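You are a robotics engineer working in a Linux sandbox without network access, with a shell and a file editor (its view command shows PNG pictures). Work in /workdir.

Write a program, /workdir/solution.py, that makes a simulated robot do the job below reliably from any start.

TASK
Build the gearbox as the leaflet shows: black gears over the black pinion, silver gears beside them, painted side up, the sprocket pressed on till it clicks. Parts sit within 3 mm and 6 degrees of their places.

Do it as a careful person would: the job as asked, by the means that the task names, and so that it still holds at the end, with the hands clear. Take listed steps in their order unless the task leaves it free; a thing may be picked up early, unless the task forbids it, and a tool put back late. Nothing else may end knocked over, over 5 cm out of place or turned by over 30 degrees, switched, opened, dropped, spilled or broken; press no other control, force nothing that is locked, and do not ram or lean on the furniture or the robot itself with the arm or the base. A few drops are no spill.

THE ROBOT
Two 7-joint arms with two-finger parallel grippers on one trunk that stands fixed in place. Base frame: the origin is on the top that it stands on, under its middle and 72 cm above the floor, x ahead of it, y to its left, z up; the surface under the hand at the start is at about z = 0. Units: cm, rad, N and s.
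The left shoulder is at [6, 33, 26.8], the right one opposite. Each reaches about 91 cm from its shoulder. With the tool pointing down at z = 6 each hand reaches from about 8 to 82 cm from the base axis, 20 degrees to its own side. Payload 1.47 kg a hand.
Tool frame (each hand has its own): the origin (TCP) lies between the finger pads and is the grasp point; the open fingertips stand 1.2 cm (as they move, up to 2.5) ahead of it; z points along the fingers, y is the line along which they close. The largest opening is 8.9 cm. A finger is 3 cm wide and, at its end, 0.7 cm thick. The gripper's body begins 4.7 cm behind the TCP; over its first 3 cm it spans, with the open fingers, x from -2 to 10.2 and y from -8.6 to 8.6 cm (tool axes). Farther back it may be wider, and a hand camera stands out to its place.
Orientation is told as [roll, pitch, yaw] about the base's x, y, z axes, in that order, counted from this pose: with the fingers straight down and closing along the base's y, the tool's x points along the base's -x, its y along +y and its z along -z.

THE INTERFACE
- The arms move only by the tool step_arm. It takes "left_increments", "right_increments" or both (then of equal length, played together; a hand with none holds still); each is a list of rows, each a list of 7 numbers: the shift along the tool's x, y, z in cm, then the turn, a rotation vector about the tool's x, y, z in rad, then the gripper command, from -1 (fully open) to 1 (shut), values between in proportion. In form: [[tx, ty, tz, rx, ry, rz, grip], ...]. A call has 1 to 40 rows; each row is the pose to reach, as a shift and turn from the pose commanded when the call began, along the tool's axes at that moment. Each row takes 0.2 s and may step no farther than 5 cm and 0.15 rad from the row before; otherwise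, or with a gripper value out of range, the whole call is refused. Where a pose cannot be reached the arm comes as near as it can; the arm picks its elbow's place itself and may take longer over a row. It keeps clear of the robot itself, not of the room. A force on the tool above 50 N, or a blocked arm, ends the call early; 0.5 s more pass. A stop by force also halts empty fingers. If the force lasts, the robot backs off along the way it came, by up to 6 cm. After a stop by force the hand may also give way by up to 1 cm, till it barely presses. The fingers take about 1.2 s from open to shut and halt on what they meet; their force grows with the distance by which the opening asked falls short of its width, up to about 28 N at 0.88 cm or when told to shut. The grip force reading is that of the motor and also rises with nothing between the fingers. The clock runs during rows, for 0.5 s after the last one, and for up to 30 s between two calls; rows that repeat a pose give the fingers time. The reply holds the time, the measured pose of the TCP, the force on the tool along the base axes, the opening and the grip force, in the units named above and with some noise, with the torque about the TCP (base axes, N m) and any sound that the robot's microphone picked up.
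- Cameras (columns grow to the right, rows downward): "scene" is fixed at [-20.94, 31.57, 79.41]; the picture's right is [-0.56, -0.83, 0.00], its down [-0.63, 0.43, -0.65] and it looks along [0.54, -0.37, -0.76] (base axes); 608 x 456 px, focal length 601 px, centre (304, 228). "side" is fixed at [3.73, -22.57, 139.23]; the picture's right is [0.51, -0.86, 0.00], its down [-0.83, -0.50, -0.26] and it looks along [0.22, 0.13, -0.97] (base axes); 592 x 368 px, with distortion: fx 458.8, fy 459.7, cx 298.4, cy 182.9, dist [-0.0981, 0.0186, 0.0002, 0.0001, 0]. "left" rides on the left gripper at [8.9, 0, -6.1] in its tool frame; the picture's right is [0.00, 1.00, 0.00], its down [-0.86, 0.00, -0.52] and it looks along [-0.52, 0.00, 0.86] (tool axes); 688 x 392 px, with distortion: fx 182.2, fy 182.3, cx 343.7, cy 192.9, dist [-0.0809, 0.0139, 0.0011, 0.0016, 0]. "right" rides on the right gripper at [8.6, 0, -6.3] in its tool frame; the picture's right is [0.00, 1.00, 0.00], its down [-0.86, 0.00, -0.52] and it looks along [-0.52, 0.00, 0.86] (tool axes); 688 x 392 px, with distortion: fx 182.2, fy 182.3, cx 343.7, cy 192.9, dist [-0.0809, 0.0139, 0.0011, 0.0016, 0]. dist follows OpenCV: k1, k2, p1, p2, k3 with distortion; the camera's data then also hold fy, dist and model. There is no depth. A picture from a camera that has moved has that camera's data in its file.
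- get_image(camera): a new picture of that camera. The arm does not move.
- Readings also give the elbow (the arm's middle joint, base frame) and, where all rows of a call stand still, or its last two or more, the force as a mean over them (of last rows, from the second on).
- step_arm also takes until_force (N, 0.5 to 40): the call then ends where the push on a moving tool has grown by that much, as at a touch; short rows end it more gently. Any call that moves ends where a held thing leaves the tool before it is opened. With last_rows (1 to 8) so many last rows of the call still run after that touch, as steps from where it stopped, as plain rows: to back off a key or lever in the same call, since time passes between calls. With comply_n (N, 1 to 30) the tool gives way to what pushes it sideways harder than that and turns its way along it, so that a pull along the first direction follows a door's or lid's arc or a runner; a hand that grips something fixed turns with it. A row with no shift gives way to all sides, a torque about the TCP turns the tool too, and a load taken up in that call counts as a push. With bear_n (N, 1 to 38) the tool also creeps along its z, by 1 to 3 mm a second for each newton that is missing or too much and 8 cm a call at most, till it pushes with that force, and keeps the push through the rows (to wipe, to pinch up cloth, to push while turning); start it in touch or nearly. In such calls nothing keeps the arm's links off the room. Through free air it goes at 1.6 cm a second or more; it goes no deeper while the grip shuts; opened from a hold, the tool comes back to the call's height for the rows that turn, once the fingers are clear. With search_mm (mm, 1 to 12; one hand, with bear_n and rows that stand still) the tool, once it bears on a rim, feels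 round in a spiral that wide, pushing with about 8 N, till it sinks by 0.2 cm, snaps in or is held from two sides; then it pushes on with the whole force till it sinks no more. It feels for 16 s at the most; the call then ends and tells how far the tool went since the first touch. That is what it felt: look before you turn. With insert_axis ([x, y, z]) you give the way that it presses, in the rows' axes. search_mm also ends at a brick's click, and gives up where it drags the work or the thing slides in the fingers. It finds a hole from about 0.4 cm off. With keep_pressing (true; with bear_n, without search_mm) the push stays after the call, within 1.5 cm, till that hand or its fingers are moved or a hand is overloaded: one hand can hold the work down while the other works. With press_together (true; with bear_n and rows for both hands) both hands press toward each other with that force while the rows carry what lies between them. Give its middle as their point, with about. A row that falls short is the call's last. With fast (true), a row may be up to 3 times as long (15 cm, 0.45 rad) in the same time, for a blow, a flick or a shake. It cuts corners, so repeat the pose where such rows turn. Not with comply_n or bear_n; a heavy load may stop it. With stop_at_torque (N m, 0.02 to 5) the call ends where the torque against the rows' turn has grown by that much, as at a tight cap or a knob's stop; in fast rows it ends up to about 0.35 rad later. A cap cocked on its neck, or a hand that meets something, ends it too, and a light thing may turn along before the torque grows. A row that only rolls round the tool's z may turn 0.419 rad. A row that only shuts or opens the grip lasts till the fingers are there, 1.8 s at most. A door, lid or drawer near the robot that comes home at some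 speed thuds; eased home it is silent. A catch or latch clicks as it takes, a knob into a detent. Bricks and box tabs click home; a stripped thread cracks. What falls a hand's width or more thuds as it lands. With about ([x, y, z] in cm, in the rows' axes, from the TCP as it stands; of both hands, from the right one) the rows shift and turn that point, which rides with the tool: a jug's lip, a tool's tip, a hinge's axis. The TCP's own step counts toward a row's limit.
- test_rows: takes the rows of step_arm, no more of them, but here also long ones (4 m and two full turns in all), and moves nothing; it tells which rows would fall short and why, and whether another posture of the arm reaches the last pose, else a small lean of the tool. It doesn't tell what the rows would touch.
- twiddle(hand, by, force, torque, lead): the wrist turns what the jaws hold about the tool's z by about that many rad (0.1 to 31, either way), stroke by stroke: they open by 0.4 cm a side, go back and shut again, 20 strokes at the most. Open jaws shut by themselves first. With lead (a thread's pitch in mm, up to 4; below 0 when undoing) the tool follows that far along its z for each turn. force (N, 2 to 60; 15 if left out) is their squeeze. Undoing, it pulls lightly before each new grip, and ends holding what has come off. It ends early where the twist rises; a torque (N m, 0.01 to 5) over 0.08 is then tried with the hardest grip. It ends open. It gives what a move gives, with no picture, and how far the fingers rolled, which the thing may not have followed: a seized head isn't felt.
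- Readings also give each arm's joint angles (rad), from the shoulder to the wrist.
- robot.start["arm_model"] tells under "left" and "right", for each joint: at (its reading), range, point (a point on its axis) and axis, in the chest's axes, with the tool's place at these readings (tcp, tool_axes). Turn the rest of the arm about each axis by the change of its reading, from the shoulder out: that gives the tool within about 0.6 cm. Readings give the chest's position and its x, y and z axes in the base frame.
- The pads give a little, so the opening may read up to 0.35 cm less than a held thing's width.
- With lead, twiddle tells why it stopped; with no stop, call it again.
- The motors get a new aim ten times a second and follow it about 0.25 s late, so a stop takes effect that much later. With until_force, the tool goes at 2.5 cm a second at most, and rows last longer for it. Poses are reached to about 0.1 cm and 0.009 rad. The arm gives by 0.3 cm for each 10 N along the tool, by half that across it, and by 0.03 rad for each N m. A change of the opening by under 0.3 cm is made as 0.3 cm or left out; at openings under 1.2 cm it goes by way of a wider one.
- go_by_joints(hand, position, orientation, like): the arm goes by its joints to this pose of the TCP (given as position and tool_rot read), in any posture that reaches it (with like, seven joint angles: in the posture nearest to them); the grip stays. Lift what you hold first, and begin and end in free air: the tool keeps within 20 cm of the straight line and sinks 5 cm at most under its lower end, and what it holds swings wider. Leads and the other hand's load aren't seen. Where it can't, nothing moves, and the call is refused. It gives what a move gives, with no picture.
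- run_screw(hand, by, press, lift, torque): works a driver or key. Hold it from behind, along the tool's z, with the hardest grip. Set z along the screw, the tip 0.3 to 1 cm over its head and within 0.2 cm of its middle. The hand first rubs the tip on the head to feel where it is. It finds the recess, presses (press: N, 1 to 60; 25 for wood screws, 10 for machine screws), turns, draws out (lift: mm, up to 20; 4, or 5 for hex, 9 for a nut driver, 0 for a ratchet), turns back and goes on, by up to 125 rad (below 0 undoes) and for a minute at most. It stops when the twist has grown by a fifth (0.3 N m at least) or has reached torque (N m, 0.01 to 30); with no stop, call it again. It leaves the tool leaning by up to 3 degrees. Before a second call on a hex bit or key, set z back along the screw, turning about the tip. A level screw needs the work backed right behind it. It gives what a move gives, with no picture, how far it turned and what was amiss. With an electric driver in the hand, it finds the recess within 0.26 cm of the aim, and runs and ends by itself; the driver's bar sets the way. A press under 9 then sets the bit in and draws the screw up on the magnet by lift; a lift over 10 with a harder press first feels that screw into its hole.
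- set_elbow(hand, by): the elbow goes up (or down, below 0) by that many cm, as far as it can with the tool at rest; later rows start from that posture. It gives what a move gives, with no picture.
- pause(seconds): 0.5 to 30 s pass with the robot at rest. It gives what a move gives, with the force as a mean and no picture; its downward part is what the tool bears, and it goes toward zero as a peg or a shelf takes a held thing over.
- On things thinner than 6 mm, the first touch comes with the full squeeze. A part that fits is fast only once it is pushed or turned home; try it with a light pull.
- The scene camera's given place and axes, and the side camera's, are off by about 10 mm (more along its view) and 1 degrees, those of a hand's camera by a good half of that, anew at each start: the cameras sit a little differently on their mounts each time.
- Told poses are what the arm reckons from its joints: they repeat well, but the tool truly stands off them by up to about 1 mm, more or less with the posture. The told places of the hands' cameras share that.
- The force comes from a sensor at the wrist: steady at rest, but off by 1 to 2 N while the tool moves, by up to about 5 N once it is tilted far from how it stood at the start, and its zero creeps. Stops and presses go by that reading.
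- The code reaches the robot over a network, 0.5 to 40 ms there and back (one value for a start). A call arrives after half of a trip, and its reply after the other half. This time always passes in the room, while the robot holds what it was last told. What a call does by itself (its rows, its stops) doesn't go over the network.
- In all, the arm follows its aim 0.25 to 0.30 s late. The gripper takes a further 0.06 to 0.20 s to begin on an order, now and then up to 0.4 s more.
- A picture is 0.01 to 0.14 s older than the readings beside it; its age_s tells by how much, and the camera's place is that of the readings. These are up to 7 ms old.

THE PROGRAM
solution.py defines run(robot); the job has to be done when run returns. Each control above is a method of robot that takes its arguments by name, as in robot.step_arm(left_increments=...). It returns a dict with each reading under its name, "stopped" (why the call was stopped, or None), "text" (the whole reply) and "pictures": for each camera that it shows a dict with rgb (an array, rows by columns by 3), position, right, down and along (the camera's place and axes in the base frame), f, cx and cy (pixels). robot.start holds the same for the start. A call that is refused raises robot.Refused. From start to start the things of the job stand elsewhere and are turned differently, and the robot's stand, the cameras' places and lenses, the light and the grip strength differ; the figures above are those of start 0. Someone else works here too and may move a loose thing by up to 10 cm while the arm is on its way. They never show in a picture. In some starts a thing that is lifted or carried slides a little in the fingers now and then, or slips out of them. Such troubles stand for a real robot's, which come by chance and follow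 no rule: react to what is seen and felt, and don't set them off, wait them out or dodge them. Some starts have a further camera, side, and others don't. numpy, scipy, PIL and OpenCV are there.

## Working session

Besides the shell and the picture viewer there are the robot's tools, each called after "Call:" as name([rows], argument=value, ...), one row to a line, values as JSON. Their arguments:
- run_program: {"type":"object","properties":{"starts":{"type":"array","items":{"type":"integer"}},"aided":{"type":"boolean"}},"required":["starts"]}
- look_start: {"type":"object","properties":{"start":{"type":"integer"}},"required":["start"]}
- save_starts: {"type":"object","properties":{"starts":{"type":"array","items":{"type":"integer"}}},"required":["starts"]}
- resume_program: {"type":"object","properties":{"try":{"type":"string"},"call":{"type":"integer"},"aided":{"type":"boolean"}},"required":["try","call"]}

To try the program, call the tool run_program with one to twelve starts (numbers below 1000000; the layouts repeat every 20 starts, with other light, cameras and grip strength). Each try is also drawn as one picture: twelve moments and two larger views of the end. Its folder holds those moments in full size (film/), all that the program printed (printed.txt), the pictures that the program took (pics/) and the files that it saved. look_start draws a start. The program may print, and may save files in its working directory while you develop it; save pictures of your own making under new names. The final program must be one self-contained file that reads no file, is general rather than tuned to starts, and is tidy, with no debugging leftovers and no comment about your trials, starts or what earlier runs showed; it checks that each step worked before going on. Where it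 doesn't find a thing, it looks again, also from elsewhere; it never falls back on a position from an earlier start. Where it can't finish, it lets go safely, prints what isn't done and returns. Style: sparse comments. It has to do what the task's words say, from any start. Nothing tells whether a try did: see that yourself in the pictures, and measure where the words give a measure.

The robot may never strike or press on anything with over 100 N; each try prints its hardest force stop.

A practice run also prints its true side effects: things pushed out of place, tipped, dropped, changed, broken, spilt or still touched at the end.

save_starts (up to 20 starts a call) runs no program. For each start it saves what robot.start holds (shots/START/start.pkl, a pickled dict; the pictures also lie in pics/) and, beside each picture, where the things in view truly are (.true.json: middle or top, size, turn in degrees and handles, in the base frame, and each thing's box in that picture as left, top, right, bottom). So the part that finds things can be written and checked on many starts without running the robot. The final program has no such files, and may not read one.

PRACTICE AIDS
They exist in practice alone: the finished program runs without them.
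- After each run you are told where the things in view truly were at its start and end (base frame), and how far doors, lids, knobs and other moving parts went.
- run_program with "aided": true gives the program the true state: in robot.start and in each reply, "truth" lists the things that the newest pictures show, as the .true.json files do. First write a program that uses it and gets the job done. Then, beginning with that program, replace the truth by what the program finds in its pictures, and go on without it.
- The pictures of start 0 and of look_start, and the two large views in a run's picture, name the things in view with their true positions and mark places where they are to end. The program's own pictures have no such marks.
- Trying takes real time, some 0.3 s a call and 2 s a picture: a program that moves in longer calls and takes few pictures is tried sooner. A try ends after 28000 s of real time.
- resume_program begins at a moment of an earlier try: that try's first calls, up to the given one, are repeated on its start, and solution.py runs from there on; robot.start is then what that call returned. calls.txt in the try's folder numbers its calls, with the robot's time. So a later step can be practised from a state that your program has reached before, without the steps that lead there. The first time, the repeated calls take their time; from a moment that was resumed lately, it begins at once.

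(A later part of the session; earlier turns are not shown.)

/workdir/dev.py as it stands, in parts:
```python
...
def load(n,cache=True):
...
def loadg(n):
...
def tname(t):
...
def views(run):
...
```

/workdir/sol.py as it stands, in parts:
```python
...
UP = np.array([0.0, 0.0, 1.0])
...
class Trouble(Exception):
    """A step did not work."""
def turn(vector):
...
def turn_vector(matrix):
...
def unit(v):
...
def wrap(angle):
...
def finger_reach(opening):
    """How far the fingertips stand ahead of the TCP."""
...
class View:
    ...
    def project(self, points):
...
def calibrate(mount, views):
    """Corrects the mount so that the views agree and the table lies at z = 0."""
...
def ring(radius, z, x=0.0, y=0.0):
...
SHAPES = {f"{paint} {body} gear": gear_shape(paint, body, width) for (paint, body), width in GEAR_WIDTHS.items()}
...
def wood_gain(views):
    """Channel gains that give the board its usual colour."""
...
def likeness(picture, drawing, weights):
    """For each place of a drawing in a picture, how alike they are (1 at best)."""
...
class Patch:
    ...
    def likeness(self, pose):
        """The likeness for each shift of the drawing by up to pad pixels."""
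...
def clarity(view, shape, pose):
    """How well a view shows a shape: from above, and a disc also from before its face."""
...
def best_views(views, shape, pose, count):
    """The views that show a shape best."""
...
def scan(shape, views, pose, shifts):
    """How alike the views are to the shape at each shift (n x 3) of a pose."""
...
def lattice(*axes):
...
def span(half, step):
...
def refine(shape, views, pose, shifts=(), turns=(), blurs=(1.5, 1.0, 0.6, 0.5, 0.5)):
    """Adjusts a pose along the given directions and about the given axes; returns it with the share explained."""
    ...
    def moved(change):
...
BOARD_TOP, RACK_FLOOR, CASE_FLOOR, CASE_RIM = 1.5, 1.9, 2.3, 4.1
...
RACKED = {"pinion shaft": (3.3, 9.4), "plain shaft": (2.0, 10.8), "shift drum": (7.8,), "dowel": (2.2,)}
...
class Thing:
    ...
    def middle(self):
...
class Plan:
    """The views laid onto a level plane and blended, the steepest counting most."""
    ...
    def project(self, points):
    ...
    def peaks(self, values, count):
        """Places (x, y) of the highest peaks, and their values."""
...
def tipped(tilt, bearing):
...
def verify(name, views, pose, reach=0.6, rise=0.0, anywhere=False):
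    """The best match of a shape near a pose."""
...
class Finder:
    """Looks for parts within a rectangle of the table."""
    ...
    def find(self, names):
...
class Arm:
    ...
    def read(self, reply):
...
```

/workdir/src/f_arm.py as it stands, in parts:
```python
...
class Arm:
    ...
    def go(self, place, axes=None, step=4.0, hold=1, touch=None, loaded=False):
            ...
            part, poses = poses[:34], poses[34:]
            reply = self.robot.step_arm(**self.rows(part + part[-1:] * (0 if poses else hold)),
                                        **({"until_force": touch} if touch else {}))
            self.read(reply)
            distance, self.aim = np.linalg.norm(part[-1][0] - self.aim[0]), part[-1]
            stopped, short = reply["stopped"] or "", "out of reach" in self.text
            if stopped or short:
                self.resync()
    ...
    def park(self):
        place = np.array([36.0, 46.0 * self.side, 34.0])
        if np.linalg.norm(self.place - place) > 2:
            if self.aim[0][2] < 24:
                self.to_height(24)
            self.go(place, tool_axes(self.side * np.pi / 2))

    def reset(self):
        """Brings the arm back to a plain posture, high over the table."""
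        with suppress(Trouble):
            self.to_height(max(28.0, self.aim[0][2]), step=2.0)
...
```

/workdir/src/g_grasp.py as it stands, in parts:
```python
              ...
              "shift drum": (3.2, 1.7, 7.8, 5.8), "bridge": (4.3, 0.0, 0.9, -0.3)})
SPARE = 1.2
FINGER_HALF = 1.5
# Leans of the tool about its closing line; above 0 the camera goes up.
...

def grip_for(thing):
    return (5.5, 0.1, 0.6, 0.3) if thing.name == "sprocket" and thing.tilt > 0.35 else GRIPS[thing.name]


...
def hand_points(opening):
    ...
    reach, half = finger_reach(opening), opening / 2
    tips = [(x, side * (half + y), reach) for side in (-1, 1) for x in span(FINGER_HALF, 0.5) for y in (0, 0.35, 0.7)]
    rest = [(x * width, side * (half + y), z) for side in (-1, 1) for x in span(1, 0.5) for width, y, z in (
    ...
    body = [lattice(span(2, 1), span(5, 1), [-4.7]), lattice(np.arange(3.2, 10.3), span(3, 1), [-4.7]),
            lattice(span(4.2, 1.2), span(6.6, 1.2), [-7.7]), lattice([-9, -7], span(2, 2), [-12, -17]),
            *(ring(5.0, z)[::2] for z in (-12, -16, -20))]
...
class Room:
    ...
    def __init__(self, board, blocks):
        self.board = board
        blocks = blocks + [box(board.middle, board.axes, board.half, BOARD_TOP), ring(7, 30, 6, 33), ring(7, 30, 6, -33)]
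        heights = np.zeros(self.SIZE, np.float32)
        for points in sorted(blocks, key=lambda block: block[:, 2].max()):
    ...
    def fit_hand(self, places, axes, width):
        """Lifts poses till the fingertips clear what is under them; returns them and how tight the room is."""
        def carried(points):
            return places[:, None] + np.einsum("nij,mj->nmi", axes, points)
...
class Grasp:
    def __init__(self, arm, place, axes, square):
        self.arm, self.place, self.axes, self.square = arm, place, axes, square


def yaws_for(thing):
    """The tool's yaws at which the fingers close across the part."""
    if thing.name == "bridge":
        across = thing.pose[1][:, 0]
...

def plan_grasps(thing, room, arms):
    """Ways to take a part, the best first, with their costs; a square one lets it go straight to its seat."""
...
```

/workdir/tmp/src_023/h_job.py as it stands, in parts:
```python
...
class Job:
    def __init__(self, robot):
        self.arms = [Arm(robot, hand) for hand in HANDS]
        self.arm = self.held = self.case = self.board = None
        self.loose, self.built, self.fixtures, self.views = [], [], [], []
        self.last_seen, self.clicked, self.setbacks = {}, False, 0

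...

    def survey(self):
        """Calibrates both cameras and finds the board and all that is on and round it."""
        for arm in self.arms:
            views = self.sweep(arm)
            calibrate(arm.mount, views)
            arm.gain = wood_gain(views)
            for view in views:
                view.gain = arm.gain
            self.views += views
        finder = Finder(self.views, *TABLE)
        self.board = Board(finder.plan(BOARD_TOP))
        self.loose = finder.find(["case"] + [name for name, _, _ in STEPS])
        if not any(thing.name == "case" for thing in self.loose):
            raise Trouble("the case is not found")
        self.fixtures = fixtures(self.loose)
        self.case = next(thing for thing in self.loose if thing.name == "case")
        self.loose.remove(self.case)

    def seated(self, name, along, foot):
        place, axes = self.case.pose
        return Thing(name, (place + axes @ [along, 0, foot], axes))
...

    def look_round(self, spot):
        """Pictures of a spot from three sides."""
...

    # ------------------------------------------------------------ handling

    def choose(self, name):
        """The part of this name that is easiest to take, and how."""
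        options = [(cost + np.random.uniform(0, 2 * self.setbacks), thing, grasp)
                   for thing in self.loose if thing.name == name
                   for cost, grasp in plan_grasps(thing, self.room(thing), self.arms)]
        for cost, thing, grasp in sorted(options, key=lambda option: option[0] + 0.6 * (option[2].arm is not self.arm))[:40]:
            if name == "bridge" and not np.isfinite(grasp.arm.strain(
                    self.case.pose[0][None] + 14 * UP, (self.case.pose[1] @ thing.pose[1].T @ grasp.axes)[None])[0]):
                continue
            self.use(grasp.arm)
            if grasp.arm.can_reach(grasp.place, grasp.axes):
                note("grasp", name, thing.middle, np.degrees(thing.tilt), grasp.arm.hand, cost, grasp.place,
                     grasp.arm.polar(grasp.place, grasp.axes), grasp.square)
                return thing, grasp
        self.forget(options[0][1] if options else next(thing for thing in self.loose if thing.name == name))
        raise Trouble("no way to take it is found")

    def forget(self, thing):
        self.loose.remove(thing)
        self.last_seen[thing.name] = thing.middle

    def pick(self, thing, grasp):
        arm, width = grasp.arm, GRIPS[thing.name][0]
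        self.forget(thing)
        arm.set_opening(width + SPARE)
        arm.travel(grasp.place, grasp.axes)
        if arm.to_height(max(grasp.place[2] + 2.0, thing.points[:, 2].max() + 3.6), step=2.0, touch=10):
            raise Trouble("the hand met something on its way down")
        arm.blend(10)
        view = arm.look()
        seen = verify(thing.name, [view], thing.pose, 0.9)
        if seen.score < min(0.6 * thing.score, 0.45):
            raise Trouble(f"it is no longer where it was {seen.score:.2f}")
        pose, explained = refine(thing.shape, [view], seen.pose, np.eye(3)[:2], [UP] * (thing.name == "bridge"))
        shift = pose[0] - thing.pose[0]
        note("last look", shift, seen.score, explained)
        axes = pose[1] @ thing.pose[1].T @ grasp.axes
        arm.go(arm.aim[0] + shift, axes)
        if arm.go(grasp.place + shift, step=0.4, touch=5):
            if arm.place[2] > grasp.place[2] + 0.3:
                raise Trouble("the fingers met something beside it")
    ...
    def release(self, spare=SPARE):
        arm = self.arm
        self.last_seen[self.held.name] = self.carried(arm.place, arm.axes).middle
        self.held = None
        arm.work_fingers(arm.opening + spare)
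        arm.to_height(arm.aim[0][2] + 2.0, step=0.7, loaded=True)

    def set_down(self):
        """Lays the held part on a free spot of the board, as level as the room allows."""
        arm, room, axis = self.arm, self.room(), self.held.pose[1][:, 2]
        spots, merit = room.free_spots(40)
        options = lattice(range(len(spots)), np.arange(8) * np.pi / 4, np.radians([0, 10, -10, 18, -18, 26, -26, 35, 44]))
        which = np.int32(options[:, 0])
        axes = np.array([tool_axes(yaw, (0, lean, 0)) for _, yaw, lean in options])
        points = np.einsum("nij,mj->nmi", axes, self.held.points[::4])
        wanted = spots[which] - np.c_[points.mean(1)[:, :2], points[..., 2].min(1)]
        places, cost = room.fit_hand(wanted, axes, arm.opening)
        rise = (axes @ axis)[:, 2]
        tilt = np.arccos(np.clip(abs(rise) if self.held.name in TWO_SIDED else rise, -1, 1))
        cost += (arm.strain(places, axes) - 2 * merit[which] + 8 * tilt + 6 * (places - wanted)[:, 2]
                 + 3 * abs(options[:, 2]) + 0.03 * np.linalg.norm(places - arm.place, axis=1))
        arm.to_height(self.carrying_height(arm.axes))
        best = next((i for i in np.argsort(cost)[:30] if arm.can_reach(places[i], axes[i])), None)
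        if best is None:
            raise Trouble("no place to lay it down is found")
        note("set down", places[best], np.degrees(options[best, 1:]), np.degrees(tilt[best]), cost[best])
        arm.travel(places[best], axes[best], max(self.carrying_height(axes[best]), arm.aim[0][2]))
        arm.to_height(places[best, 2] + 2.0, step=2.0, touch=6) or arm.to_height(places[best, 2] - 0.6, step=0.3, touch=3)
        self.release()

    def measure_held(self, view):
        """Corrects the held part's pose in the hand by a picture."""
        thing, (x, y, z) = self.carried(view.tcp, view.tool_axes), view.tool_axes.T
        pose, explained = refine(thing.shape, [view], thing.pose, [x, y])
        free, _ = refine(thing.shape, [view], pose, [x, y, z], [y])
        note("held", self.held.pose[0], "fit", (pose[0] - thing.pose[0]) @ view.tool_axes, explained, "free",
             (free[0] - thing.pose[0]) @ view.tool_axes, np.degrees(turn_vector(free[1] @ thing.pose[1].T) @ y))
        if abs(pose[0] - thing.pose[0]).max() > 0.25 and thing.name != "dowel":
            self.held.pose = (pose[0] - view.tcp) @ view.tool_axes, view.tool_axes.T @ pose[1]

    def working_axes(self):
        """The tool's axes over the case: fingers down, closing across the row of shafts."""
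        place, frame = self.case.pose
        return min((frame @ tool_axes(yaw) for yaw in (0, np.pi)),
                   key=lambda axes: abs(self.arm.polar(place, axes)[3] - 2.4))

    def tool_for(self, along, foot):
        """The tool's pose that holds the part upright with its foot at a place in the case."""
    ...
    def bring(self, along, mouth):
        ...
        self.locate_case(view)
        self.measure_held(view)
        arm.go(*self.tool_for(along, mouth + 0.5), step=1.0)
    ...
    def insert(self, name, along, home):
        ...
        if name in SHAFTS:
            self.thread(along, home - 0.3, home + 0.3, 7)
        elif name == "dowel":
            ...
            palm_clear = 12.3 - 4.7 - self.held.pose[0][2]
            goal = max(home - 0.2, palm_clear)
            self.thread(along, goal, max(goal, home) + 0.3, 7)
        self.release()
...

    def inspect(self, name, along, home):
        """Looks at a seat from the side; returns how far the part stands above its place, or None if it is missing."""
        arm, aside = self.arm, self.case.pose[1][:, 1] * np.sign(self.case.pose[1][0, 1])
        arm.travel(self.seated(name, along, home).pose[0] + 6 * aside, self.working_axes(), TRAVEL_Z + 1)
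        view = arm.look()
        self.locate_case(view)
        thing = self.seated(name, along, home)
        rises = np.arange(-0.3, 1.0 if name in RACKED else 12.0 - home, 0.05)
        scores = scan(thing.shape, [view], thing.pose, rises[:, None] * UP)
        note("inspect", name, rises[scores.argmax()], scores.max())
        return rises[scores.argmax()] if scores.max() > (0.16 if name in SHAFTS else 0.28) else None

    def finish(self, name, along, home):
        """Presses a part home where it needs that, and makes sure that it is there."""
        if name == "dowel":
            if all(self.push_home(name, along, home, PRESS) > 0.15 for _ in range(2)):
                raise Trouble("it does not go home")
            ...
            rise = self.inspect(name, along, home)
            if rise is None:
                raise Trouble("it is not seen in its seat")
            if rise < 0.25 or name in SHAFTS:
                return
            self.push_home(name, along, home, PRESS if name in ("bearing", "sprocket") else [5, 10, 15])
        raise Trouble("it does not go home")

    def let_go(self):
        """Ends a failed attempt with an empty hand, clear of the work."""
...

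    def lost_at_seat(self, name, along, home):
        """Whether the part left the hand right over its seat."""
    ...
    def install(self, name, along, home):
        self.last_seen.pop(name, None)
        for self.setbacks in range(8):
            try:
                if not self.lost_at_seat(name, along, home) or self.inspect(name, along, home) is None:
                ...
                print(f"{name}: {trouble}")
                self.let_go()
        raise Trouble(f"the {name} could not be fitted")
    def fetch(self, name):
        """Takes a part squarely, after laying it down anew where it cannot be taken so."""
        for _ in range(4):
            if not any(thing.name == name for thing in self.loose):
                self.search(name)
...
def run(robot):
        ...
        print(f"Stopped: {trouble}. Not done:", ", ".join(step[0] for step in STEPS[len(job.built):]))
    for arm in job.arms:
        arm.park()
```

```bash
cd /workdir && cat > tmp/t6.py <<'E'
from dev import *
rows=[]
for n,name,c,tilt,br in ((28,'bearing',(15.3,-23.4,1.4),47,np.pi),(33,'bearing',(20.58,-28.44,1.62),62,np.pi),(35,'bearing',(21,-47.7,1.5),51,np.pi)):
    V=loadg(n)
    best=max((verify(name,V,(np.array(c)-tipped(np.radians(tilt),b)[:,2]*.45,tipped(np.radians(tilt),b)),0.3) for b in np.arange(16)*np.pi/8),key=lambda t:t.score)
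    p=best.pose
    vs=best_views(V,SHAPES[name],p,7)
    print(n,len(V),p[1][:,2],best.score,[(round(float(verify(name,[v],p,0.15).score),2),v.origin[:2].round().tolist()) for v in vs])
    rows.append(np.hstack([cv2.resize(cv2.resize(np.ascontiguousarray(cv2.getRectSubPix(v.rgb,(70,70),tuple(map(float,v.project(np.array(c)))))[:,:,::-1]),(200,200),interpolation=cv2.INTER_CUBIC),(200,200)) for v in vs]+[np.zeros((200,200,3),np.uint8)]*(7-len(vs))))
print([v.origin[:2].round().tolist() for v in V])
cv2.imwrite('tmp/a.png',np.vstack(rows))
E
./py tmp/t6.py
```

```text
28 18 [-0.73  0.    0.68] 0.343098500313946 [(0.35, [30.0, -20.0]), (0.28, [30.0, -12.0]), (0.43, [26.0, 4.0]), (0.38, [40.0, -16.0]), (0.1, [44.0, -26.0]), (0.07, [42.0, -8.0]), (0.27, [30.0, 12.0])]
33 18 [-0.88  0.    0.47] 0.11762484807349423 [(0.11, [45.0, -26.0]), (0.2, [30.0, -19.0]), (0.09, [42.0, -31.0]), (0.09, [31.0, -12.0]), (0.04, [40.0, -42.0]), (0.28, [26.0, 5.0]), (0.18, [44.0, -5.0])]
35 18 [-0.72 -0.3   0.63] 0.14086818225268807 [(0.33, [39.0, -42.0]), (0.18, [42.0, -32.0]), (0.12, [44.0, -26.0]), (0.34, [30.0, -20.0]), (0.31, [30.0, -12.0]), (0.15, [45.0, -4.0]), (0.16, [44.0, 4.0])]
[[42.0, 31.0], [30.0, 19.0], [42.0, 7.0], [26.0, -5.0], [40.0, -17.0], [45.0, -4.0], [31.0, 12.0], [45.0, 26.0], [40.0, 42.0], [40.0, 16.0], [26.0, 4.0], [43.0, -8.0], [30.0, -20.0], [42.0, -32.0], [39.0, -42.0], [44.0, -26.0], [30.0, -12.0], [44.0, 4.0]]
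```

```bash
cd /workdir && cat > tmp/moves.py <<'E'
from dev import *
import sys
def moves(run):
    L=views(run); last={}
    for i,e in enumerate(L):
        cur={}
        for t in e['truth'] or []: cur.setdefault(tname(t),[]).append(np.array(t['centre']))
        for n,cs in cur.items():
            seen=last.setdefault(n,[])
            for c in cs:
                if not any(np.linalg.norm(c-s)<0.5 for s in seen):
                    if i>21 and c[2]<4.5 : print(run,'v',i,e['by'],'step',e['step'],STEPS[min(e['step'],17)][0],'|',n,c,'was',[s.tolist() for s in seen][-2:])
                    seen.append(c)
for r in sys.argv[1:]: moves(r)
E
./py tmp/moves.py 022_start0 023_start21 023_start22 023_start24
```

```text
022_start0 v 36 pick step 4 yellow silver gear | yellow silver gear [29.  12.9  2.2] was [[33.5, 10.5, 2.2]]
022_start0 v 77 look_round step 15 bearing | bearing [29.2 18.   2. ] was [[28.3, -2.9, 15.7], [28.5, -2.8, 11.7]]
023_start21 v 42 pick step 6 blue silver gear | blue silver gear [30.1 25.4  2.2] was [[37.0, 28.1, 2.2]]
023_start21 v 76 look_round step 16 bearing | bearing [35.1 20.   2. ] was [[28.2, 2.0, 15.6], [28.5, 2.1, 11.7]]
023_start22 v 47 look_round step 6 blue silver gear | blue silver gear [34.6 22.6  2.2] was [[33.5, 27.1, 2.2]]
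023_start22 v 77 pick step 15 bearing | bearing [ 33.2 -26.    2. ] was [[23.5, -37.3, 2.0], [19.9, -31.3, 1.2]]
023_start22 v 78 look_round step 15 bearing | bearing [ 18.8 -31.    0.5] was [[19.9, -31.3, 1.2], [33.2, -26.0, 2.0]]
023_start24 v 31 look_round step 2 red silver gear | red silver gear [45.  32.   2.2] was [[17.9, 29.4, 0.7]]
023_start24 v 38 look_round step 3 yellow black gear | yellow black gear [45.  31.7  2.2] was [[20.2, 21.2, 1.6]]
```

```bash
cd /workdir && ./py - <<'E'
import sys; sys.path.insert(0,'tmp')
from ed import *
f='h_job.py'
sub(f,'''        self.loose, self.built, self.fixtures, self.views = [], [], [], []
''','''        self.loose, self.built, self.fixtures, self.racks, self.hints = [], [], [], [], []
''')
cut(f,'    def survey(self):','    def seated(','''    def survey(self):
        """Calibrates both cameras and finds the board and all that is on and round it."""
        views = []
        for arm in self.arms:
            own = self.sweep(arm)
            calibrate(arm.mount, own)
            arm.gain = wood_gain(own)
            for view in own:
                view.gain = arm.gain
            views += own
        finder = Finder(views, *TABLE)
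        things = finder.find(["case"] + [name for name, _, _ in STEPS])
        if not any(thing.name == "case" for thing in things):
            raise Trouble("the case is not found")
        self.board, self.hints, self.fixtures = finder.board, finder.hints, fixtures(things)
        self.case = next(thing for thing in things if thing.name == "case")
        self.loose = [thing for thing in things if thing is not self.case]
        self.racks = [thing.pose[0][:2] for thing in things if thing.name in RACKED]

''')
cut(f,'    def look_round(','    # ------------------------------------------------------------ handling','''    def stands(self, arm, spot):
        """Poses from which an arm sees a spot, in the order of its wrist's twist."""
        axes = np.array([tool_axes(yaw) for yaw in np.arange(12) * np.pi / 6])
        places = np.r_[spot[:2], TRAVEL_Z] - 3 * axes[:, :, 0]
        places[:, 0] = np.clip(places[:, 0], 18, self.board.middle[0] + 13 - 6 * np.maximum(axes[:, 0, 0], 0))
        out = (places - arm.base) * [1, 1, 0]
        places += unit(out) * np.maximum(23 - np.linalg.norm(out, axis=1, keepdims=True), 0)
        poses = [pose for pose, strain in zip(zip(places, axes), arm.strain(places, axes)) if strain < 3]
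        return sorted(poses, key=lambda pose: arm.polar(*pose)[3])

    def look_round(self, spot):
        """Pictures of a spot from three sides."""
        arm = max(self.arms, key=lambda arm: len(self.stands(arm, spot)) + 1.5 * (arm is self.arm))
        self.use(arm)
        arm.set_opening(8.8)
        poses, views = self.stands(arm, spot)[::-1 if arm.last_joint > 0 else 1], []
        for choice in np.array_split(np.arange(len(poses)), 3):
            pose = next((poses[i] for i in np.roll(choice, -(len(choice) // 2)) if arm.can_reach(*poses[i])), None)
            if pose:
                arm.travel(*pose)
                views.append(arm.look())
        return views

    def search_near(self, name, spot):
        views = self.look_round(spot)
        finder = Finder(views, spot[:2] - 16, spot[:2] + 16, self.board, self.known(), self.racks)
        found = finder.find([name])
        self.loose += found
        return bool(found)

    def search_hints(self, name):
        return any(self.search_near(name, hint.middle) for hint in [h for h in self.hints if h.name == name][:2])

    def search(self, name):
        """Looks for a part round where it was last, then all over the table."""
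        if self.setbacks % 4 < 3:
            if self.search_near(name, self.last_seen[name]) if name in self.last_seen else self.search_hints(name):
                return
        views = [view for arm in self.arms for view in self.sweep(arm, np.random.uniform(-2, 2))]
        self.loose = []
        finder = Finder(views, *TABLE, self.board, self.known(), self.racks)
        self.loose, self.hints = finder.find([step[0] for step in STEPS[len(self.built):]]), finder.hints
        if not (any(thing.name == name for thing in self.loose) or self.search_hints(name)):
            raise Trouble("it is not found")

    def locate_case(self, view):
        """Measures the case anew; returns how far it has moved."""
        shape, (place, axes) = SHAPES["lugs"], self.case.pose
        lugs = verify("lugs", [view], self.case.pose, 0.6, anywhere=True)
        if lugs.score < 0.35:
            plan = Plan([view], place[:2] - 24, place[:2] + 24, CASE_RIM)
            sightings = [verify("lugs", [view], (np.r_[spot, place[2]], turned), 0.6, anywhere=True)
                         for turned in (turn(angle * UP) @ axes for angle in span(0.6, 0.04))
                         for spot, _ in plan.peaks(plan.likeness(shape, turned), 2)]
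            lugs = max(sightings + [lugs], key=lambda thing: thing.score)
        pose, explained = refine(shape, [view], lugs.pose, np.eye(3), [UP])
        note("case", pose[0], turn_vector(pose[1])[2] - np.pi / 2, lugs.score, explained)
        if explained < 0.3:
            raise Trouble("the case is not found again")
        self.case.pose = pose
        return np.linalg.norm(pose[0] - place) + 8 * np.linalg.norm(pose[1][:, 0] - axes[:, 0])

''')
cut(f,'    def choose(','    def carried(','''    def choose(self, name):
        """The part of this name that is easiest to take, and how."""
        things = [thing for thing in self.loose if thing.name == name]
        options = [(cost + 0.6 * (grasp.arm is not self.arm) + np.random.uniform(0, self.setbacks), thing, grasp)
                   for thing in things for cost, grasp in plan_grasps(thing, self.room(thing), self.arms)
                   if name != "bridge" or self.can_turn_bridge(thing, grasp)]
        refused = []
        for cost, thing, grasp in sorted(options, key=lambda option: option[0]):
            if len(refused) < 30 and not any(map(grasp.resembles, refused)):
                self.use(grasp.arm)
                if grasp.arm.can_reach(grasp.place, grasp.axes):
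                    note("grasp", name, thing.middle, np.degrees(thing.tilt), grasp.arm.hand, cost, grasp.place,
                         grasp.arm.polar(grasp.place, grasp.axes), grasp.square)
                    return thing, grasp
                refused.append(grasp)
        self.forget(things[0])
        raise Stuck("no way to take it is found")

    def can_turn_bridge(self, bridge, grasp):
        place, axes = self.case.pose
        return grasp.arm.strain(place[None] + 14 * UP, (axes @ bridge.pose[1].T @ grasp.axes)[None])[0] < np.inf

    def forget(self, thing):
        self.loose.remove(thing)
        self.last_seen[thing.name] = thing.middle

    def last_look(self, thing):
        """The part's pose as the hand over it sees it."""
        view = self.arm.look()
        if clarity(view, thing.shape, thing.pose) < 0.25:
            return thing.pose
        seen = verify(thing.name, [view], thing.pose, 0.9)
        oblong = thing.name == "bridge" or thing.name in SHAFTS and thing.tilt > 1
        pose, explained = refine(thing.shape, [view], seen.pose, np.eye(3)[:2], [UP] * oblong)
        note("last look", pose[0] - thing.pose[0], seen.score, explained)
        if seen.score < 0.25:
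            raise Trouble("it is no longer where it was")
        return pose

    def pick(self, thing, grasp):
        arm, (width, _, _, tips) = grasp.arm, grip_for(thing)
        self.forget(thing)
        arm.set_opening(width + SPARE)
        arm.travel(grasp.place, grasp.axes)
        above = max(2.0, thing.points[:, 2].max() + 3.6 - grasp.place[2])
        if arm.to_height(grasp.place[2] + above, step=2.0, touch=10):
            raise Trouble("the hand met something on its way down")
        arm.blend(10)
        pose = self.last_look(thing)
        change = pose[1] @ thing.pose[1].T
        place = pose[0] + change @ (grasp.place - thing.pose[0])
        arm.go(place + above * UP, change @ grasp.axes)
        if arm.go(place, step=0.4, touch=5):
            if arm.place[2] > place[2] + 0.35:
                raise Trouble("the fingers met something beside it")
            arm.to_height(arm.place[2] + 0.12)
        arm.work_fingers(0.0)
        note("grip", arm.opening, arm.force, arm.place - place)
        if not -0.35 - 0.12 * width * (not grasp.square) < arm.opening - width < 0.3:
            raise Trouble("the fingers did not close on it as they should")
        arm.least_opening = arm.opening - 0.35
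        foot, frame = (pose[0] - arm.place) @ arm.axes, arm.axes.T @ pose[1]
        gripped = (foot + tips * frame[:, 2]) * [1, 0, 1]
        if thing.name != "bridge":
            frame = turn(np.cross(frame[:, 2], unit(frame[:, 2] * [1, 0, 1]))) @ frame
        self.held = Thing(thing.name, (gripped - tips * frame[:, 2], frame))
        self.bias = self.held_shift(arm.look())
        arm.to_height(arm.aim[0][2] + 2.4, step=0.6, loaded=True)

''')
cut(f,'    def set_down(','    def working_axes(','''    def set_down(self):
        """Lays the held part on a free spot of the board, as nearly upright as the room allows."""
        arm, room, axis = self.arm, self.room(), self.held.pose[1][:, 2]
        spots, merit = room.free_spots(30)
        leans = wrap(np.arctan2(axis[0], -axis[2]) + np.arange(48) * np.pi / 24)
        options = lattice(range(len(spots)), np.arange(8) * np.pi / 4, np.unique(leans.clip(LEAST_LEAN, MOST_LEAN)))
        which = np.int32(options[:, 0])
        axes = np.array([tool_axes(yaw, (0, lean, 0)) for _, yaw, lean in options])
        points = np.einsum("nij,mj->nmi", axes, self.held.points[::3])
        wanted = spots[which] - np.c_[points.mean(1)[:, :2], points[..., 2].min(1)]
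        places, cost = room.fit_hand(wanted, axes, arm.opening)
        cost += (room.strain(arm, places, axes) + settling(self.held.name, (axes @ axis)[:, 2], (places - wanted)[:, 2])
                 + 20 * (room.gaps(places[:, None] + points, (1,))[0] < -0.1) - 2 * merit[which]
                 + 3 * abs(options[:, 2]) + 0.03 * np.linalg.norm(places - arm.place, axis=1))
        arm.to_height(max(self.carrying_height(arm.axes), arm.aim[0][2]))
        best = next((i for i in np.argsort(cost)[:30] if cost[i] < np.inf and arm.can_reach(places[i], axes[i])), None)
        if best is None:
            raise Stuck("no place to lay it down is found")
        note("set down", places[best], np.degrees(options[best, 1:]), "tilt",
             np.degrees(np.arccos(np.clip((axes[best] @ axis)[2], -1, 1))), "drop", (places - wanted)[best, 2], cost[best])
        arm.travel(places[best], axes[best], max(self.carrying_height(axes[best]), arm.aim[0][2]))
        if not arm.to_height(places[best, 2] + 2.0, step=2.0, touch=6):
            arm.to_height(places[best, 2] - 0.8, step=0.2, touch=3)
        self.release()

    def held_shift(self, view):
        """How far the held part seems to sit from where it is thought to be, along the tool's axes."""
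        thing, axes = self.carried(view.tcp, view.tool_axes), view.tool_axes
        pose, explained = refine(thing.shape, [view], thing.pose, axes.T[:2])
        free, _ = refine(thing.shape, [view], pose, axes.T, [axes[:, 1]])
        note("held", self.held.pose[0], "fit", (pose[0] - thing.pose[0]) @ axes, explained, "free",
             (free[0] - thing.pose[0]) @ axes, np.degrees(turn_vector(free[1] @ thing.pose[1].T) @ axes[:, 1]))
        return (pose[0] - thing.pose[0]) @ axes

    def measure_held(self, view):
        """Corrects the held part's place in the hand by a picture."""
        shift = self.held_shift(view)
        slide = shift[0] - self.bias[0]
        self.held.pose = self.held.pose[0] + [slide * (abs(slide) > 0.25), shift[1], 0], self.held.pose[1]

''')
sub(f,'self.arm = self.held = self.case = self.board = None','self.arm = self.held = self.bias = self.case = self.board = None')
cut(f,'        arm = self.arm\n        place, axes = self.tool_for(along, mouth + 1.2)','        self.measure_held(view)','''        arm = self.arm
        for _ in range(3):
            place, axes = self.tool_for(along, mouth + 1.2)
            height = max(self.carrying_height(axes), place[2])
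            arm.travel(place, axes, height)
            view = arm.look()
            if self.locate_case(view) < 1.0:
                break
        if height > place[2] + 3:
            place, axes = self.tool_for(along, mouth + 1.2)
            arm.go(np.r_[place[:2], height], axes)
            if arm.go(place, step=2.0, touch=8):
                raise Trouble("it met something over its seat")
            arm.blend(10)
            view = arm.look()
            self.locate_case(view)
''')
sub(f,'self.thread(along, home - 0.3, home + 0.3, 7)','self.thread(along, home - 0.3, home + 0.9, 7)')
sub(f,'''            goal = max(home - 0.2, palm_clear)
            self.thread(along, goal, max(goal, home) + 0.3, 7)''','''            self.thread(along, max(home - 0.2, palm_clear), max(home + 0.5, 9.6), 7)''')
cut(f,'    def inspect(','    def finish(','''    def inspect(self, name, along, home):
        """Looks at a seat from the side; returns how far the part stands above its place, or None if it is missing."""
        arm, rises = self.arm, np.arange(-0.3, 1.0 if name in RACKED else 12.0 - home, 0.05)
        for aside in (6, -5):
            across = self.case.pose[1][:, 1] * np.sign(self.case.pose[1][0, 1])
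            arm.travel(self.seated(name, along, home).pose[0] + aside * across, self.working_axes(), TRAVEL_Z + 1)
            view = arm.look()
            self.locate_case(view)
            thing = self.seated(name, along, home)
            scores = scan(thing.shape, [view], thing.pose, rises[:, None] * UP)
            note("inspect", name, rises[scores.argmax()], scores.max())
            if scores.max() > (0.16 if name in SHAFTS else 0.28):
                return rises[scores.argmax()]
        return None

''')
sub(f,'''            if rise is None:
                raise Trouble("it is not seen in its seat")
            if rise < 0.25 or name in SHAFTS:
                return
''','''            if name == "sprocket" and self.clicked:
                return
            if rise is None:
                raise Trouble("it is not seen in its seat")
            if rise < 0.25 or name in SHAFTS:
                return
''')
cut(f,'    def let_go(','    def lost_at_seat(','''    def let_go(self, stuck):
        """Ends a failed attempt with an empty hand, clear of the work."""
        arm = self.arm
        for _ in range(3):
            try:
                if self.held and not arm.least_opening:
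                    self.last_seen[self.held.name], self.held = self.carried(arm.place, arm.axes).middle, None
                if not self.held and arm.grip > 0.99 and arm.opening > 0.3:
                    arm.work_fingers(arm.opening + SPARE)
                if stuck:
                    arm.reset()
                if self.held:
                    self.set_down()
                if arm.aim[0][2] < TRAVEL_Z:
                    arm.to_height(TRAVEL_Z, step=2.0)
                return
            except Trouble as trouble:
                print(f"While letting go: {trouble}")
                stuck = isinstance(trouble, Stuck)
        if self.held:
            arm.to_height(2.0, step=0.4, touch=3)
            self.release()

''')
sub(f,'range(8):\n            try:','range(10):\n            try:')
sub(f,'                self.let_go()','                self.let_go(isinstance(trouble, Stuck))')
sub(f,'''        for _ in range(4):
            if not any(thing.name == name''','''        for _ in range(5):
            if not any(thing.name == name''')
sub(f,'''    for arm in job.arms:
        arm.park()''','''    for arm in job.arms:
        with suppress(Trouble):
            arm.park()''')
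sub('g_grasp.py','''        self.arm, self.place, self.axes, self.square = arm, place, axes, square
''','''        self.arm, self.place, self.axes, self.square = arm, place, axes, square

    def resembles(self, other):
        return (self.arm is other.arm and np.linalg.norm(self.place - other.place) < 2
                and np.allclose(self.axes, other.axes, atol=0.05))
''')
sub('f_arm.py','''            reply = self.robot.step_arm(**self.rows(part + part[-1:] * (0 if poses else hold)),
                                        **({"until_force": touch} if touch else {}))
''','''            try:
                reply = self.robot.step_arm(**self.rows(part + part[-1:] * (0 if poses else hold)),
                                            **({"until_force": touch} if touch else {}))
            except self.robot.Refused as refusal:
                raise Stuck(f"a move was refused: {refusal}") from refusal
''')
sub('f_arm.py','''        if np.linalg.norm(self.place - place) > 2:
            if self.aim[0][2] < 24:
                self.to_height(24)
            self.go(place, tool_axes(self.side * np.pi / 2))
''','''        if np.linalg.norm(self.place - place) > 2:
            try:
                self.to_height(max(24.0, self.aim[0][2]))
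                self.go(place, tool_axes(self.side * np.pi / 2))
            except Stuck:
                self.reset()
                self.go(place, tool_axes(self.side * np.pi / 2))
''')
E
cat > tmp/t7.py <<'E'
from t3 import *
def mkjob(n):
    b,th=pickle.load(open(f'tmp/found{n}.pkl','rb'))
    j=Job.__new__(Job);j.board=Board.__new__(Board);j.board.__dict__.update(b)
    th=[Thing(*t) for t in th];j.fixtures=fixtures(th);j.case=[t for t in th if t.name=='case'][0];j.loose=[t for t in th if t is not j.case];j.built=[];j.arms=arms
    return j
def show(j,t,k=1):
    t0=time.time();p=plan_grasps(t,j.room(t),arms)
    for c,g in p[:k]:
        q=g.arm.polar(g.place,g.axes)
        s=(t.pose[0]+np.linspace(*grip_for(t)[1:3],31)[:,None]*t.pose[1][:,2]-g.place)@g.axes
        bite=np.minimum(1.5-abs(s[:,0]),finger_reach(grip_for(t)[0])-s[:,2]).max()
        print(f'  {t.name} {t.middle} tilt {np.degrees(t.tilt):.0f}: {g.arm.hand} cost {c:.1f} sq {g.square} d {q[0]:.0f} psi {q[3]:.1f} lean {np.degrees(q[5]):.0f} bite {bite:.2f} place {g.place} n={len(p)} {time.time()-t0:.1f}s')
    if not p: print('  NONE',t.name,t.middle)
    return p
if __name__=='__main__':
  for n in (133,122,124,20,21,23,25,26,28,29,30,32,34,35,36,37,38,39):
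    j=mkjob(n);print(n)
    for name,al,h in STEPS:
        ts=[t for t in j.loose if t.name==name]
        if not ts: j.built.append((name,al,h));continue
        ps=[(plan_grasps(t,j.room(t),arms),t) for t in ts]
        p,t=min(ps,key=lambda x:x[0][0][0] if x[0] else 1e9)
        if not p or not p[0][1].square or p[0][0]>9: show(j,t)
        j.loose.remove(t);j.built.append((name,al,h))
E
PYTHONPATH=tmp:$PYTHONPATH ./py tmp/t7.py
```

```text
133
  red silver gear [18.71 28.77  1.54] tilt 13: right cost 21.7 sq False d 63 psi 4.5 lean -18 bite 0.97 place [18.45 28.76  3.01] n=11 0.1s
  bearing [ 20.6  -28.44   1.61] tilt 64: left cost 30.6 sq False d 63 psi 4.5 lean -18 bite 0.75 place [ 20.   -28.45   3.65] n=10 0.1s
122
  green silver gear [ 29.42 -17.51   2.2 ] tilt 0: right cost 10.2 sq True d 28 psi 2.9 lean 0 bite 0.88 place [ 29.7  -17.23   4.1 ] n=314 0.5s
  bearing [ 23.48 -37.2    1.95] tilt 0: left cost 16.4 sq False d 72 psi 2.9 lean 10 bite 0.62 place [ 23.48 -37.29   4.28] n=653 0.5s
  bearing [ 19.93 -31.16   1.2 ] tilt 37: left cost 35.6 sq False d 65 psi 4.5 lean -18 bite 0.27 place [ 18.95 -31.16   3.36] n=4 0.1s
  sprocket [ 31.51 -37.51   2.05] tilt 0: right cost 9.9 sq True d 26 psi 3.0 lean 0 bite 0.34 place [ 31.51 -37.51   4.75] n=1329 0.5s
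124
  red silver gear [17.91 29.4   0.7 ] tilt 0: right cost 21.0 sq False d 64 psi 4.5 lean -26 bite 0.55 place [18.19 29.4   2.7 ] n=16 0.5s
  yellow black gear [20.2  21.15  1.55] tilt 51: right cost 22.3 sq False d 56 psi 4.5 lean 0 bite 0.71 place [19.14 21.15  3.2 ] n=31 0.1s
  spacer [53.68 29.16  0.35] tilt 0: left cost 28.3 sq True d 49 psi 3.2 lean 0 bite 0.56 place [54.48 29.16  2.64] n=8 0.4s
  bearing [ 20.13 -30.69   1.31] tilt 43: left cost 35.6 sq False d 65 psi 4.5 lean -18 bite 0.30 place [ 19.15 -30.69   3.47] n=4 0.1s
20
  bearing [ 20.39 -25.48   1.36] tilt 50: left cost 35.5 sq False d 60 psi 4.5 lean -10 bite 0.29 place [ 19.12 -25.54   3.37] n=1 0.1s
  sprocket [ 29.2  -42.22   2.05] tilt 0: right cost 9.9 sq True d 25 psi 2.8 lean 0 bite 0.34 place [ 29.2  -42.22   4.75] n=1112 0.4s
21
  bearing [ 23.05 -37.41   1.95] tilt 0: left cost 16.0 sq False d 72 psi 2.9 lean 10 bite 0.55 place [ 23.05 -37.1    4.28] n=609 0.5s
23
25
26
  spacer [ 49.35 -17.46   1.85] tilt 0: right cost 14.0 sq True d 46 psi 3.5 lean 0 bite 0.56 place [ 49.75 -17.46   4.14] n=187 0.5s
  bearing [ 21.22 -38.83   1.95] tilt 0: right cost 17.2 sq False d 16 psi 3.6 lean -18 bite 0.50 place [ 21.34 -38.94   4.4 ] n=421 0.6s
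28
  yellow black gear [11.42 21.63  0.7 ] tilt 0: right cost 20.8 sq False d 55 psi 4.9 lean -26 bite 0.55 place [11.82 21.52  2.97] n=121 0.5s
  spacer [49.52 16.92  0.35] tilt 0: right cost 17.3 sq True d 66 psi 0.9 lean 0 bite 0.56 place [49.52 16.92  2.64] n=297 0.5s
29
  bearing [ 23.58 -36.47   1.95] tilt 0: left cost 17.2 sq False d 72 psi 2.9 lean 10 bite 0.69 place [ 23.58 -36.95   4.28] n=288 0.7s
30
  bearing [ 24.11 -35.69   1.95] tilt 0: left cost 19.2 sq False d 72 psi 2.9 lean 10 bite 0.69 place [ 24.11 -36.17   4.28] n=163 0.5s
  bearing [ 20.25 -29.26   1.31] tilt 49: left cost 35.4 sq False d 64 psi 4.6 lean -18 bite 0.31 place [ 19.27 -29.34   3.47] n=3 0.1s
32
  spacer [47.96 -2.93  1.85] tilt 0: left cost 13.8 sq True d 56 psi 1.2 lean 0 bite 0.56 place [48.65 -2.53  4.14] n=135 0.5s
34
  spacer [53.08 -2.36  0.89] tilt 89: right cost 45.8 sq False d 57 psi 3.7 lean 0 bite 0.65 place [54.28 -2.33  2.69] n=24 0.1s
  bearing [ 20.44 -27.51   1.41] tilt 49: left cost 30.4 sq False d 62 psi 4.6 lean -18 bite 0.31 place [ 19.46 -27.56   3.57] n=3 0.1s
35
  spacer [52.93 -3.29  1.02] tilt 86: left cost 40.7 sq False d 60 psi 0.7 lean -10 bite 0.65 place [53.8  -3.29  3.  ] n=59 0.1s
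36
  yellow black gear [20.21 14.61  1.51] tilt 53: right cost 19.6 sq False d 49 psi 1.3 lean 0 bite 0.72 place [19.15 14.61  3.17] n=124 0.1s
  bearing [ 23.31 -40.58   0.45] tilt 0: left cost 21.8 sq False d 76 psi 2.9 lean 26 bite 0.58 place [ 23.31 -40.53   2.96] n=168 0.5s
37
38
  NONE red silver gear [17.29 37.82  0.7 ]
  spacer [38.09  3.9   1.85] tilt 0: left cost 27.9 sq False d 43 psi 3.9 lean 26 bite 0.40 place [38.02  3.9   4.5 ] n=4 0.4s
39
  red silver gear [15.62 25.75  0.7 ] tilt 0: right cost 20.9 sq False d 60 psi 4.8 lean -26 bite 0.55 place [15.89 25.68  2.7 ] n=83 0.5s
  bearing [ 23.8  -40.01   1.95] tilt 0: right cost 15.6 sq False d 19 psi 2.8 lean -10 bite 0.55 place [ 24.11 -40.01   4.28] n=572 0.6s
```

```bash
cd /workdir && ./py - <<'E'
import sys; sys.path.insert(0,'tmp')
from ed import *
f='g_grasp.py'
sub(f,'lattice([-9, -7], span(2, 2), [-12, -17])','lattice([-7, -5.5], span(2, 2), [-10, -16])')
sub(f,'''        blocks = blocks + [box(board.middle, board.axes, board.half, BOARD_TOP), ring(7, 30, 6, 33), ring(7, 30, 6, -33)]
''','''        bases = [ring(radius, top, 6, y) for y in (-33, 33) for radius, top in ((6.5, 2.5), (5.2, 30))]
        blocks = blocks + bases + [box(board.middle, board.axes, board.half, BOARD_TOP)]
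''')
cut(f,'\n\ndef grip_for','\n\ndef box','')
sub(f,'SPARE = 1.2\n','SPROCKET_TEETH = (5.5, 0.1, 0.6, 0.3)\nSPARE = 1.2\n')
sub(f,'''    def __init__(self, arm, place, axes, square):
        self.arm, self.place, self.axes, self.square = arm, place, axes, square
''','''    """A way to take a part; a square one lets it go straight to its seat."""

    def __init__(self, arm, place, axes, grip, square, cost):
        self.arm, self.place, self.axes, self.grip, self.square, self.cost = arm, place, axes, grip, square, cost
''')
cut(f,'def plan_grasps',None,'''def plan_grasps(thing, room, arms, square):
    """The ways to take a part, either squarely or only so as to lay it down better."""
    if square and thing.tilt > 0.06:
        return []
    grip = SPROCKET_TEETH if thing.name == "sprocket" and not square else GRIPS[thing.name]
    (width, low, high, tips), foot, axis = grip, thing.pose[0], thing.pose[1][:, 2]
    options = lattice(yaws_for(thing), [0] if square else PICK_LEANS, span(1.5, 0.25))
    _, lean, offset = options.T
    axes = np.array([tool_axes(yaw, (0, tilt, 0)) for yaw, tilt, _ in options])
    centre = foot + (tips + 0.3 if thing.name in RACKED else (low + high) / 2) * axis
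    anchor = foot + tips * axis if square else centre + 0.7 * axes[:, :, 2]
    wanted = anchor + offset[:, None] * axes[:, :, 0] - finger_reach(width) * axes[:, :, 2]
    places, cost = room.fit_hand(wanted, axes, width)
    stretch = np.einsum("nij,nmi->nmj", axes, foot + np.linspace(low, high, 31)[:, None] * axis - places[:, None])
    bite = np.minimum(FINGER_HALF - abs(stretch[..., 0]), finger_reach(width) - stretch[..., 2]).max(1)
    cost += 5 * abs(lean) + 25 * np.maximum(0.5 - bite, 0) + 2 * np.maximum(0.8 - bite, 0)
    cost += 4 * abs(offset) if square else 12 + abs(offset) + laying_cost(thing, places, axes, width)
    cost[bite < (0.3 if square else 0.1)] = np.inf
    return [Grasp(arm, places[i], axes[i], grip, square, total) for arm in arms
            for i, total in enumerate(cost + room.strain(arm, places, axes)) if total < np.inf]
''')
f='h_job.py'
sub(f,'''        options = [(cost + 0.6 * (grasp.arm is not self.arm) + np.random.uniform(0, self.setbacks), thing, grasp)
                   for thing in things for cost, grasp in plan_grasps(thing, self.room(thing), self.arms)
''','''        options = [(grasp.cost + 0.6 * (grasp.arm is not self.arm) + np.random.uniform(0, self.setbacks), thing, grasp)
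                   for thing in things for square in (True, False)
                   for grasp in plan_grasps(thing, self.room(thing), self.arms, square)
''')
sub(f,'grasp.arm, grip_for(thing)','grasp.arm, grasp.grip')
s=open('tmp/t7.py').read()
s=s.replace("def show(","def pg(t,room,arms): return sorted([(g.cost,g) for sq in (True,False) for g in plan_grasps(t,room,arms,sq)],key=lambda x:x[0])\ndef show(").replace("p=plan_grasps(t,j","p=pg(t,j").replace("[(plan_grasps(t,j","[(pg(t,j").replace('grip_for(t)','g.grip').replace('p[0][0]>9','p[0][0]>12')
open('tmp/t7.py','w').write(s)
E
PYTHONPATH=tmp:$PYTHONPATH ./py tmp/t7.py
```

```text
133
  red silver gear [18.71 28.77  1.54] tilt 13: right cost 20.1 sq False d 63 psi 4.5 lean -18 bite 0.52 place [18.02 28.76  3.14] n=34 0.1s
  bearing [ 20.6  -28.44   1.61] tilt 64: left cost 27.1 sq False d 63 psi 4.5 lean -10 bite 0.68 place [ 19.68 -28.46   3.55] n=29 0.1s
122
  bearing [ 23.48 -37.2    1.95] tilt 0: left cost 16.5 sq False d 73 psi 2.9 lean 10 bite 0.64 place [ 23.48 -37.39   4.28] n=1152 0.8s
  bearing [ 19.93 -31.16   1.2 ] tilt 37: left cost 28.2 sq False d 65 psi 4.5 lean -10 bite 0.58 place [ 19.   -31.16   3.14] n=6 0.1s
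124
  red silver gear [17.91 29.4   0.7 ] tilt 0: right cost 12.9 sq True d 64 psi 4.5 lean 0 bite 0.75 place [18.66 29.4   2.33] n=80 0.7s
  yellow black gear [20.2  21.15  1.55] tilt 51: right cost 21.4 sq False d 56 psi 1.3 lean -18 bite 0.50 place [19.79 21.15  3.79] n=86 0.1s
  spacer [53.68 29.16  0.35] tilt 0: left cost 28.0 sq True d 49 psi 3.2 lean 0 bite 0.56 place [54.43 29.16  2.64] n=16 0.9s
  bearing [ 20.13 -30.69   1.31] tilt 43: left cost 28.6 sq False d 65 psi 4.5 lean -10 bite 0.61 place [ 19.21 -30.69   3.25] n=7 0.1s
20
  NONE bearing [ 20.39 -25.48   1.36]
21
  bearing [ 23.05 -37.41   1.95] tilt 0: left cost 16.0 sq False d 72 psi 2.9 lean 10 bite 0.55 place [ 23.05 -37.1    4.28] n=1071 0.8s
23
25
26
  spacer [ 49.35 -17.46   1.85] tilt 0: right cost 13.2 sq True d 46 psi 3.5 lean 0 bite 0.56 place [ 49.6  -17.46   4.14] n=356 0.8s
  bearing [ 21.22 -38.83   1.95] tilt 0: left cost 16.5 sq False d 73 psi 2.9 lean 10 bite 0.55 place [ 21.22 -38.52   4.28] n=770 1.0s
28
  spacer [49.52 16.92  0.35] tilt 0: right cost 15.2 sq True d 66 psi 0.9 lean 0 bite 0.56 place [49.52 16.92  2.64] n=540 0.9s
29
  bearing [ 23.58 -36.47   1.95] tilt 0: left cost 16.9 sq False d 72 psi 2.9 lean 10 bite 0.64 place [ 23.58 -36.66   4.28] n=485 0.8s
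30
  bearing [ 24.11 -35.69   1.95] tilt 0: left cost 18.8 sq False d 71 psi 2.9 lean 10 bite 0.64 place [ 24.11 -35.87   4.28] n=283 0.8s
  bearing [ 20.25 -29.26   1.31] tilt 49: left cost 29.3 sq False d 64 psi 4.6 lean 0 bite 0.59 place [ 19.   -29.36   3.06] n=4 0.1s
32
34
  spacer [53.08 -2.36  0.89] tilt 89: right cost 45.9 sq False d 57 psi 3.7 lean 26 bite 0.32 place [53.64 -2.35  3.17] n=28 0.1s
  bearing [ 20.44 -27.51   1.41] tilt 49: left cost 23.3 sq False d 62 psi 4.6 lean 0 bite 0.59 place [ 19.19 -27.58   3.16] n=9 0.1s
35
  spacer [52.93 -3.29  1.02] tilt 86: left cost 40.6 sq False d 60 psi 0.7 lean -10 bite 0.60 place [53.85 -3.29  3.01] n=84 0.1s
36
  yellow black gear [20.21 14.61  1.51] tilt 53: right cost 19.6 sq False d 49 psi 1.3 lean 0 bite 0.67 place [19.1  14.61  3.17] n=193 0.1s
  bearing [ 23.31 -40.58   0.45] tilt 0: left cost 21.7 sq False d 75 psi 2.9 lean 26 bite 0.56 place [ 23.31 -40.49   2.96] n=275 0.7s
37
38
  red silver gear [17.29 37.82  0.7 ] tilt 0: right cost 25.2 sq False d 72 psi 1.9 lean 18 bite 0.75 place [17.06 37.96  2.62] n=18 0.7s
  spacer [38.09  3.9   1.85] tilt 0: left cost 28.3 sq False d 43 psi 3.9 lean 26 bite 0.39 place [38.2  3.9  4.5] n=6 0.6s
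39
  red silver gear [15.62 25.75  0.7 ] tilt 0: right cost 13.4 sq True d 59 psi 5.1 lean 0 bite 0.50 place [16.49 25.25  2.33] n=474 0.7s
  bearing [ 23.8  -40.01   1.95] tilt 0: right cost 15.6 sq False d 19 psi 2.8 lean -10 bite 0.55 place [ 24.11 -40.01   4.28] n=940 0.7s
```

```bash
cd /workdir && ./py - <<'E'
import sys; sys.path.insert(0,'tmp')
from ed import *
f='g_grasp.py'
cut(f,'    tips = [(x, side','    body = ','''    tips = [(x, side * (half + y), reach - back) for side in (-1, 1) for x in span(FINGER_HALF, 0.5)
            for y, back in ((0, 0), (0.35, 0), (0.7, 0), (1.1, 1.2))]
    rest = [(x * width, side * (half + y), z) for side in (-1, 1) for x in span(1, 0.5) for width, y, z in (
        (1.5, 1.6, reach - 2.2), (1.8, 2.1, reach - 3.2), (1.9, 2.7, reach - 4.2), (2.0, 3.5, -3.2), (2.0, 4.2, -4.7))]
''')
E
PYTHONPATH=tmp:$PYTHONPATH ./py tmp/t7.py | grep -v "^[0-9]*$" | grep -v "tilt 0.*d 7" | cut -c1-150
```

```text
  red silver gear [18.71 28.77  1.54] tilt 13: right cost 18.1 sq False d 63 psi 4.5 lean -10 bite 1.18 place [18.76 28.77  2.85] n=51 0.1s
  bearing [ 20.6  -28.44   1.61] tilt 64: left cost 27.1 sq False d 63 psi 4.5 lean -10 bite 0.68 place [ 19.68 -28.46   3.55] n=39 0.1s
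  bearing [ 19.93 -31.16   1.2 ] tilt 37: left cost 22.2 sq False d 65 psi 4.5 lean -10 bite 0.58 place [ 19.   -31.16   3.14] n=28 0.1s
  yellow black gear [20.2  21.15  1.55] tilt 51: right cost 21.4 sq False d 56 psi 1.3 lean -18 bite 0.50 place [19.79 21.15  3.79] n=141 0.1s
  spacer [53.68 29.16  0.35] tilt 0: left cost 21.3 sq True d 49 psi 3.2 lean 0 bite 0.56 place [54.43 29.16  2.64] n=45 0.9s
  bearing [ 20.13 -30.69   1.31] tilt 43: left cost 22.6 sq False d 65 psi 4.5 lean -10 bite 0.61 place [ 19.21 -30.69   3.25] n=39 0.1s
  bearing [ 20.39 -25.48   1.36] tilt 50: left cost 23.3 sq False d 60 psi 4.5 lean 0 bite 0.60 place [ 19.14 -25.54   3.12] n=23 0.1s
  spacer [ 49.35 -17.46   1.85] tilt 0: right cost 13.2 sq True d 46 psi 3.5 lean 0 bite 0.56 place [ 49.6  -17.46   4.14] n=410 0.7s
  spacer [49.52 16.92  0.35] tilt 0: right cost 12.5 sq True d 66 psi 0.9 lean 0 bite 0.56 place [49.52 16.92  2.64] n=1138 0.7s
  bearing [ 20.25 -29.26   1.31] tilt 49: left cost 25.1 sq False d 64 psi 4.6 lean -10 bite 0.64 place [ 19.32 -29.33   3.25] n=18 0.1s
  spacer [53.08 -2.36  0.89] tilt 89: right cost 39.4 sq False d 57 psi 3.7 lean 0 bite 0.60 place [54.33 -2.33  2.69] n=50 0.1s
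  bearing [ 20.44 -27.51   1.41] tilt 49: left cost 23.3 sq False d 62 psi 4.6 lean 0 bite 0.59 place [ 19.19 -27.58   3.16] n=34 0.1s
  spacer [52.93 -3.29  1.02] tilt 86: right cost 33.2 sq False d 55 psi 3.7 lean 35 bite 0.62 place [52.72 -3.29  3.07] n=138 0.1s
  yellow black gear [20.21 14.61  1.51] tilt 53: right cost 19.3 sq False d 50 psi 1.3 lean -26 bite 0.63 place [19.58 14.61  3.59] n=241 0.1s
  spacer [38.09  3.9   1.85] tilt 0: left cost 28.3 sq False d 43 psi 3.9 lean 26 bite 0.39 place [38.2  3.9  4.5] n=6 0.8s
  red silver gear [15.62 25.75  0.7 ] tilt 0: right cost 13.4 sq True d 59 psi 5.1 lean 0 bite 0.50 place [16.49 25.25  2.33] n=483 0.7s
  bearing [ 23.8  -40.01   1.95] tilt 0: right cost 15.6 sq False d 19 psi 2.8 lean -10 bite 0.55 place [ 24.11 -40.01   4.28] n=940 0.8s
```

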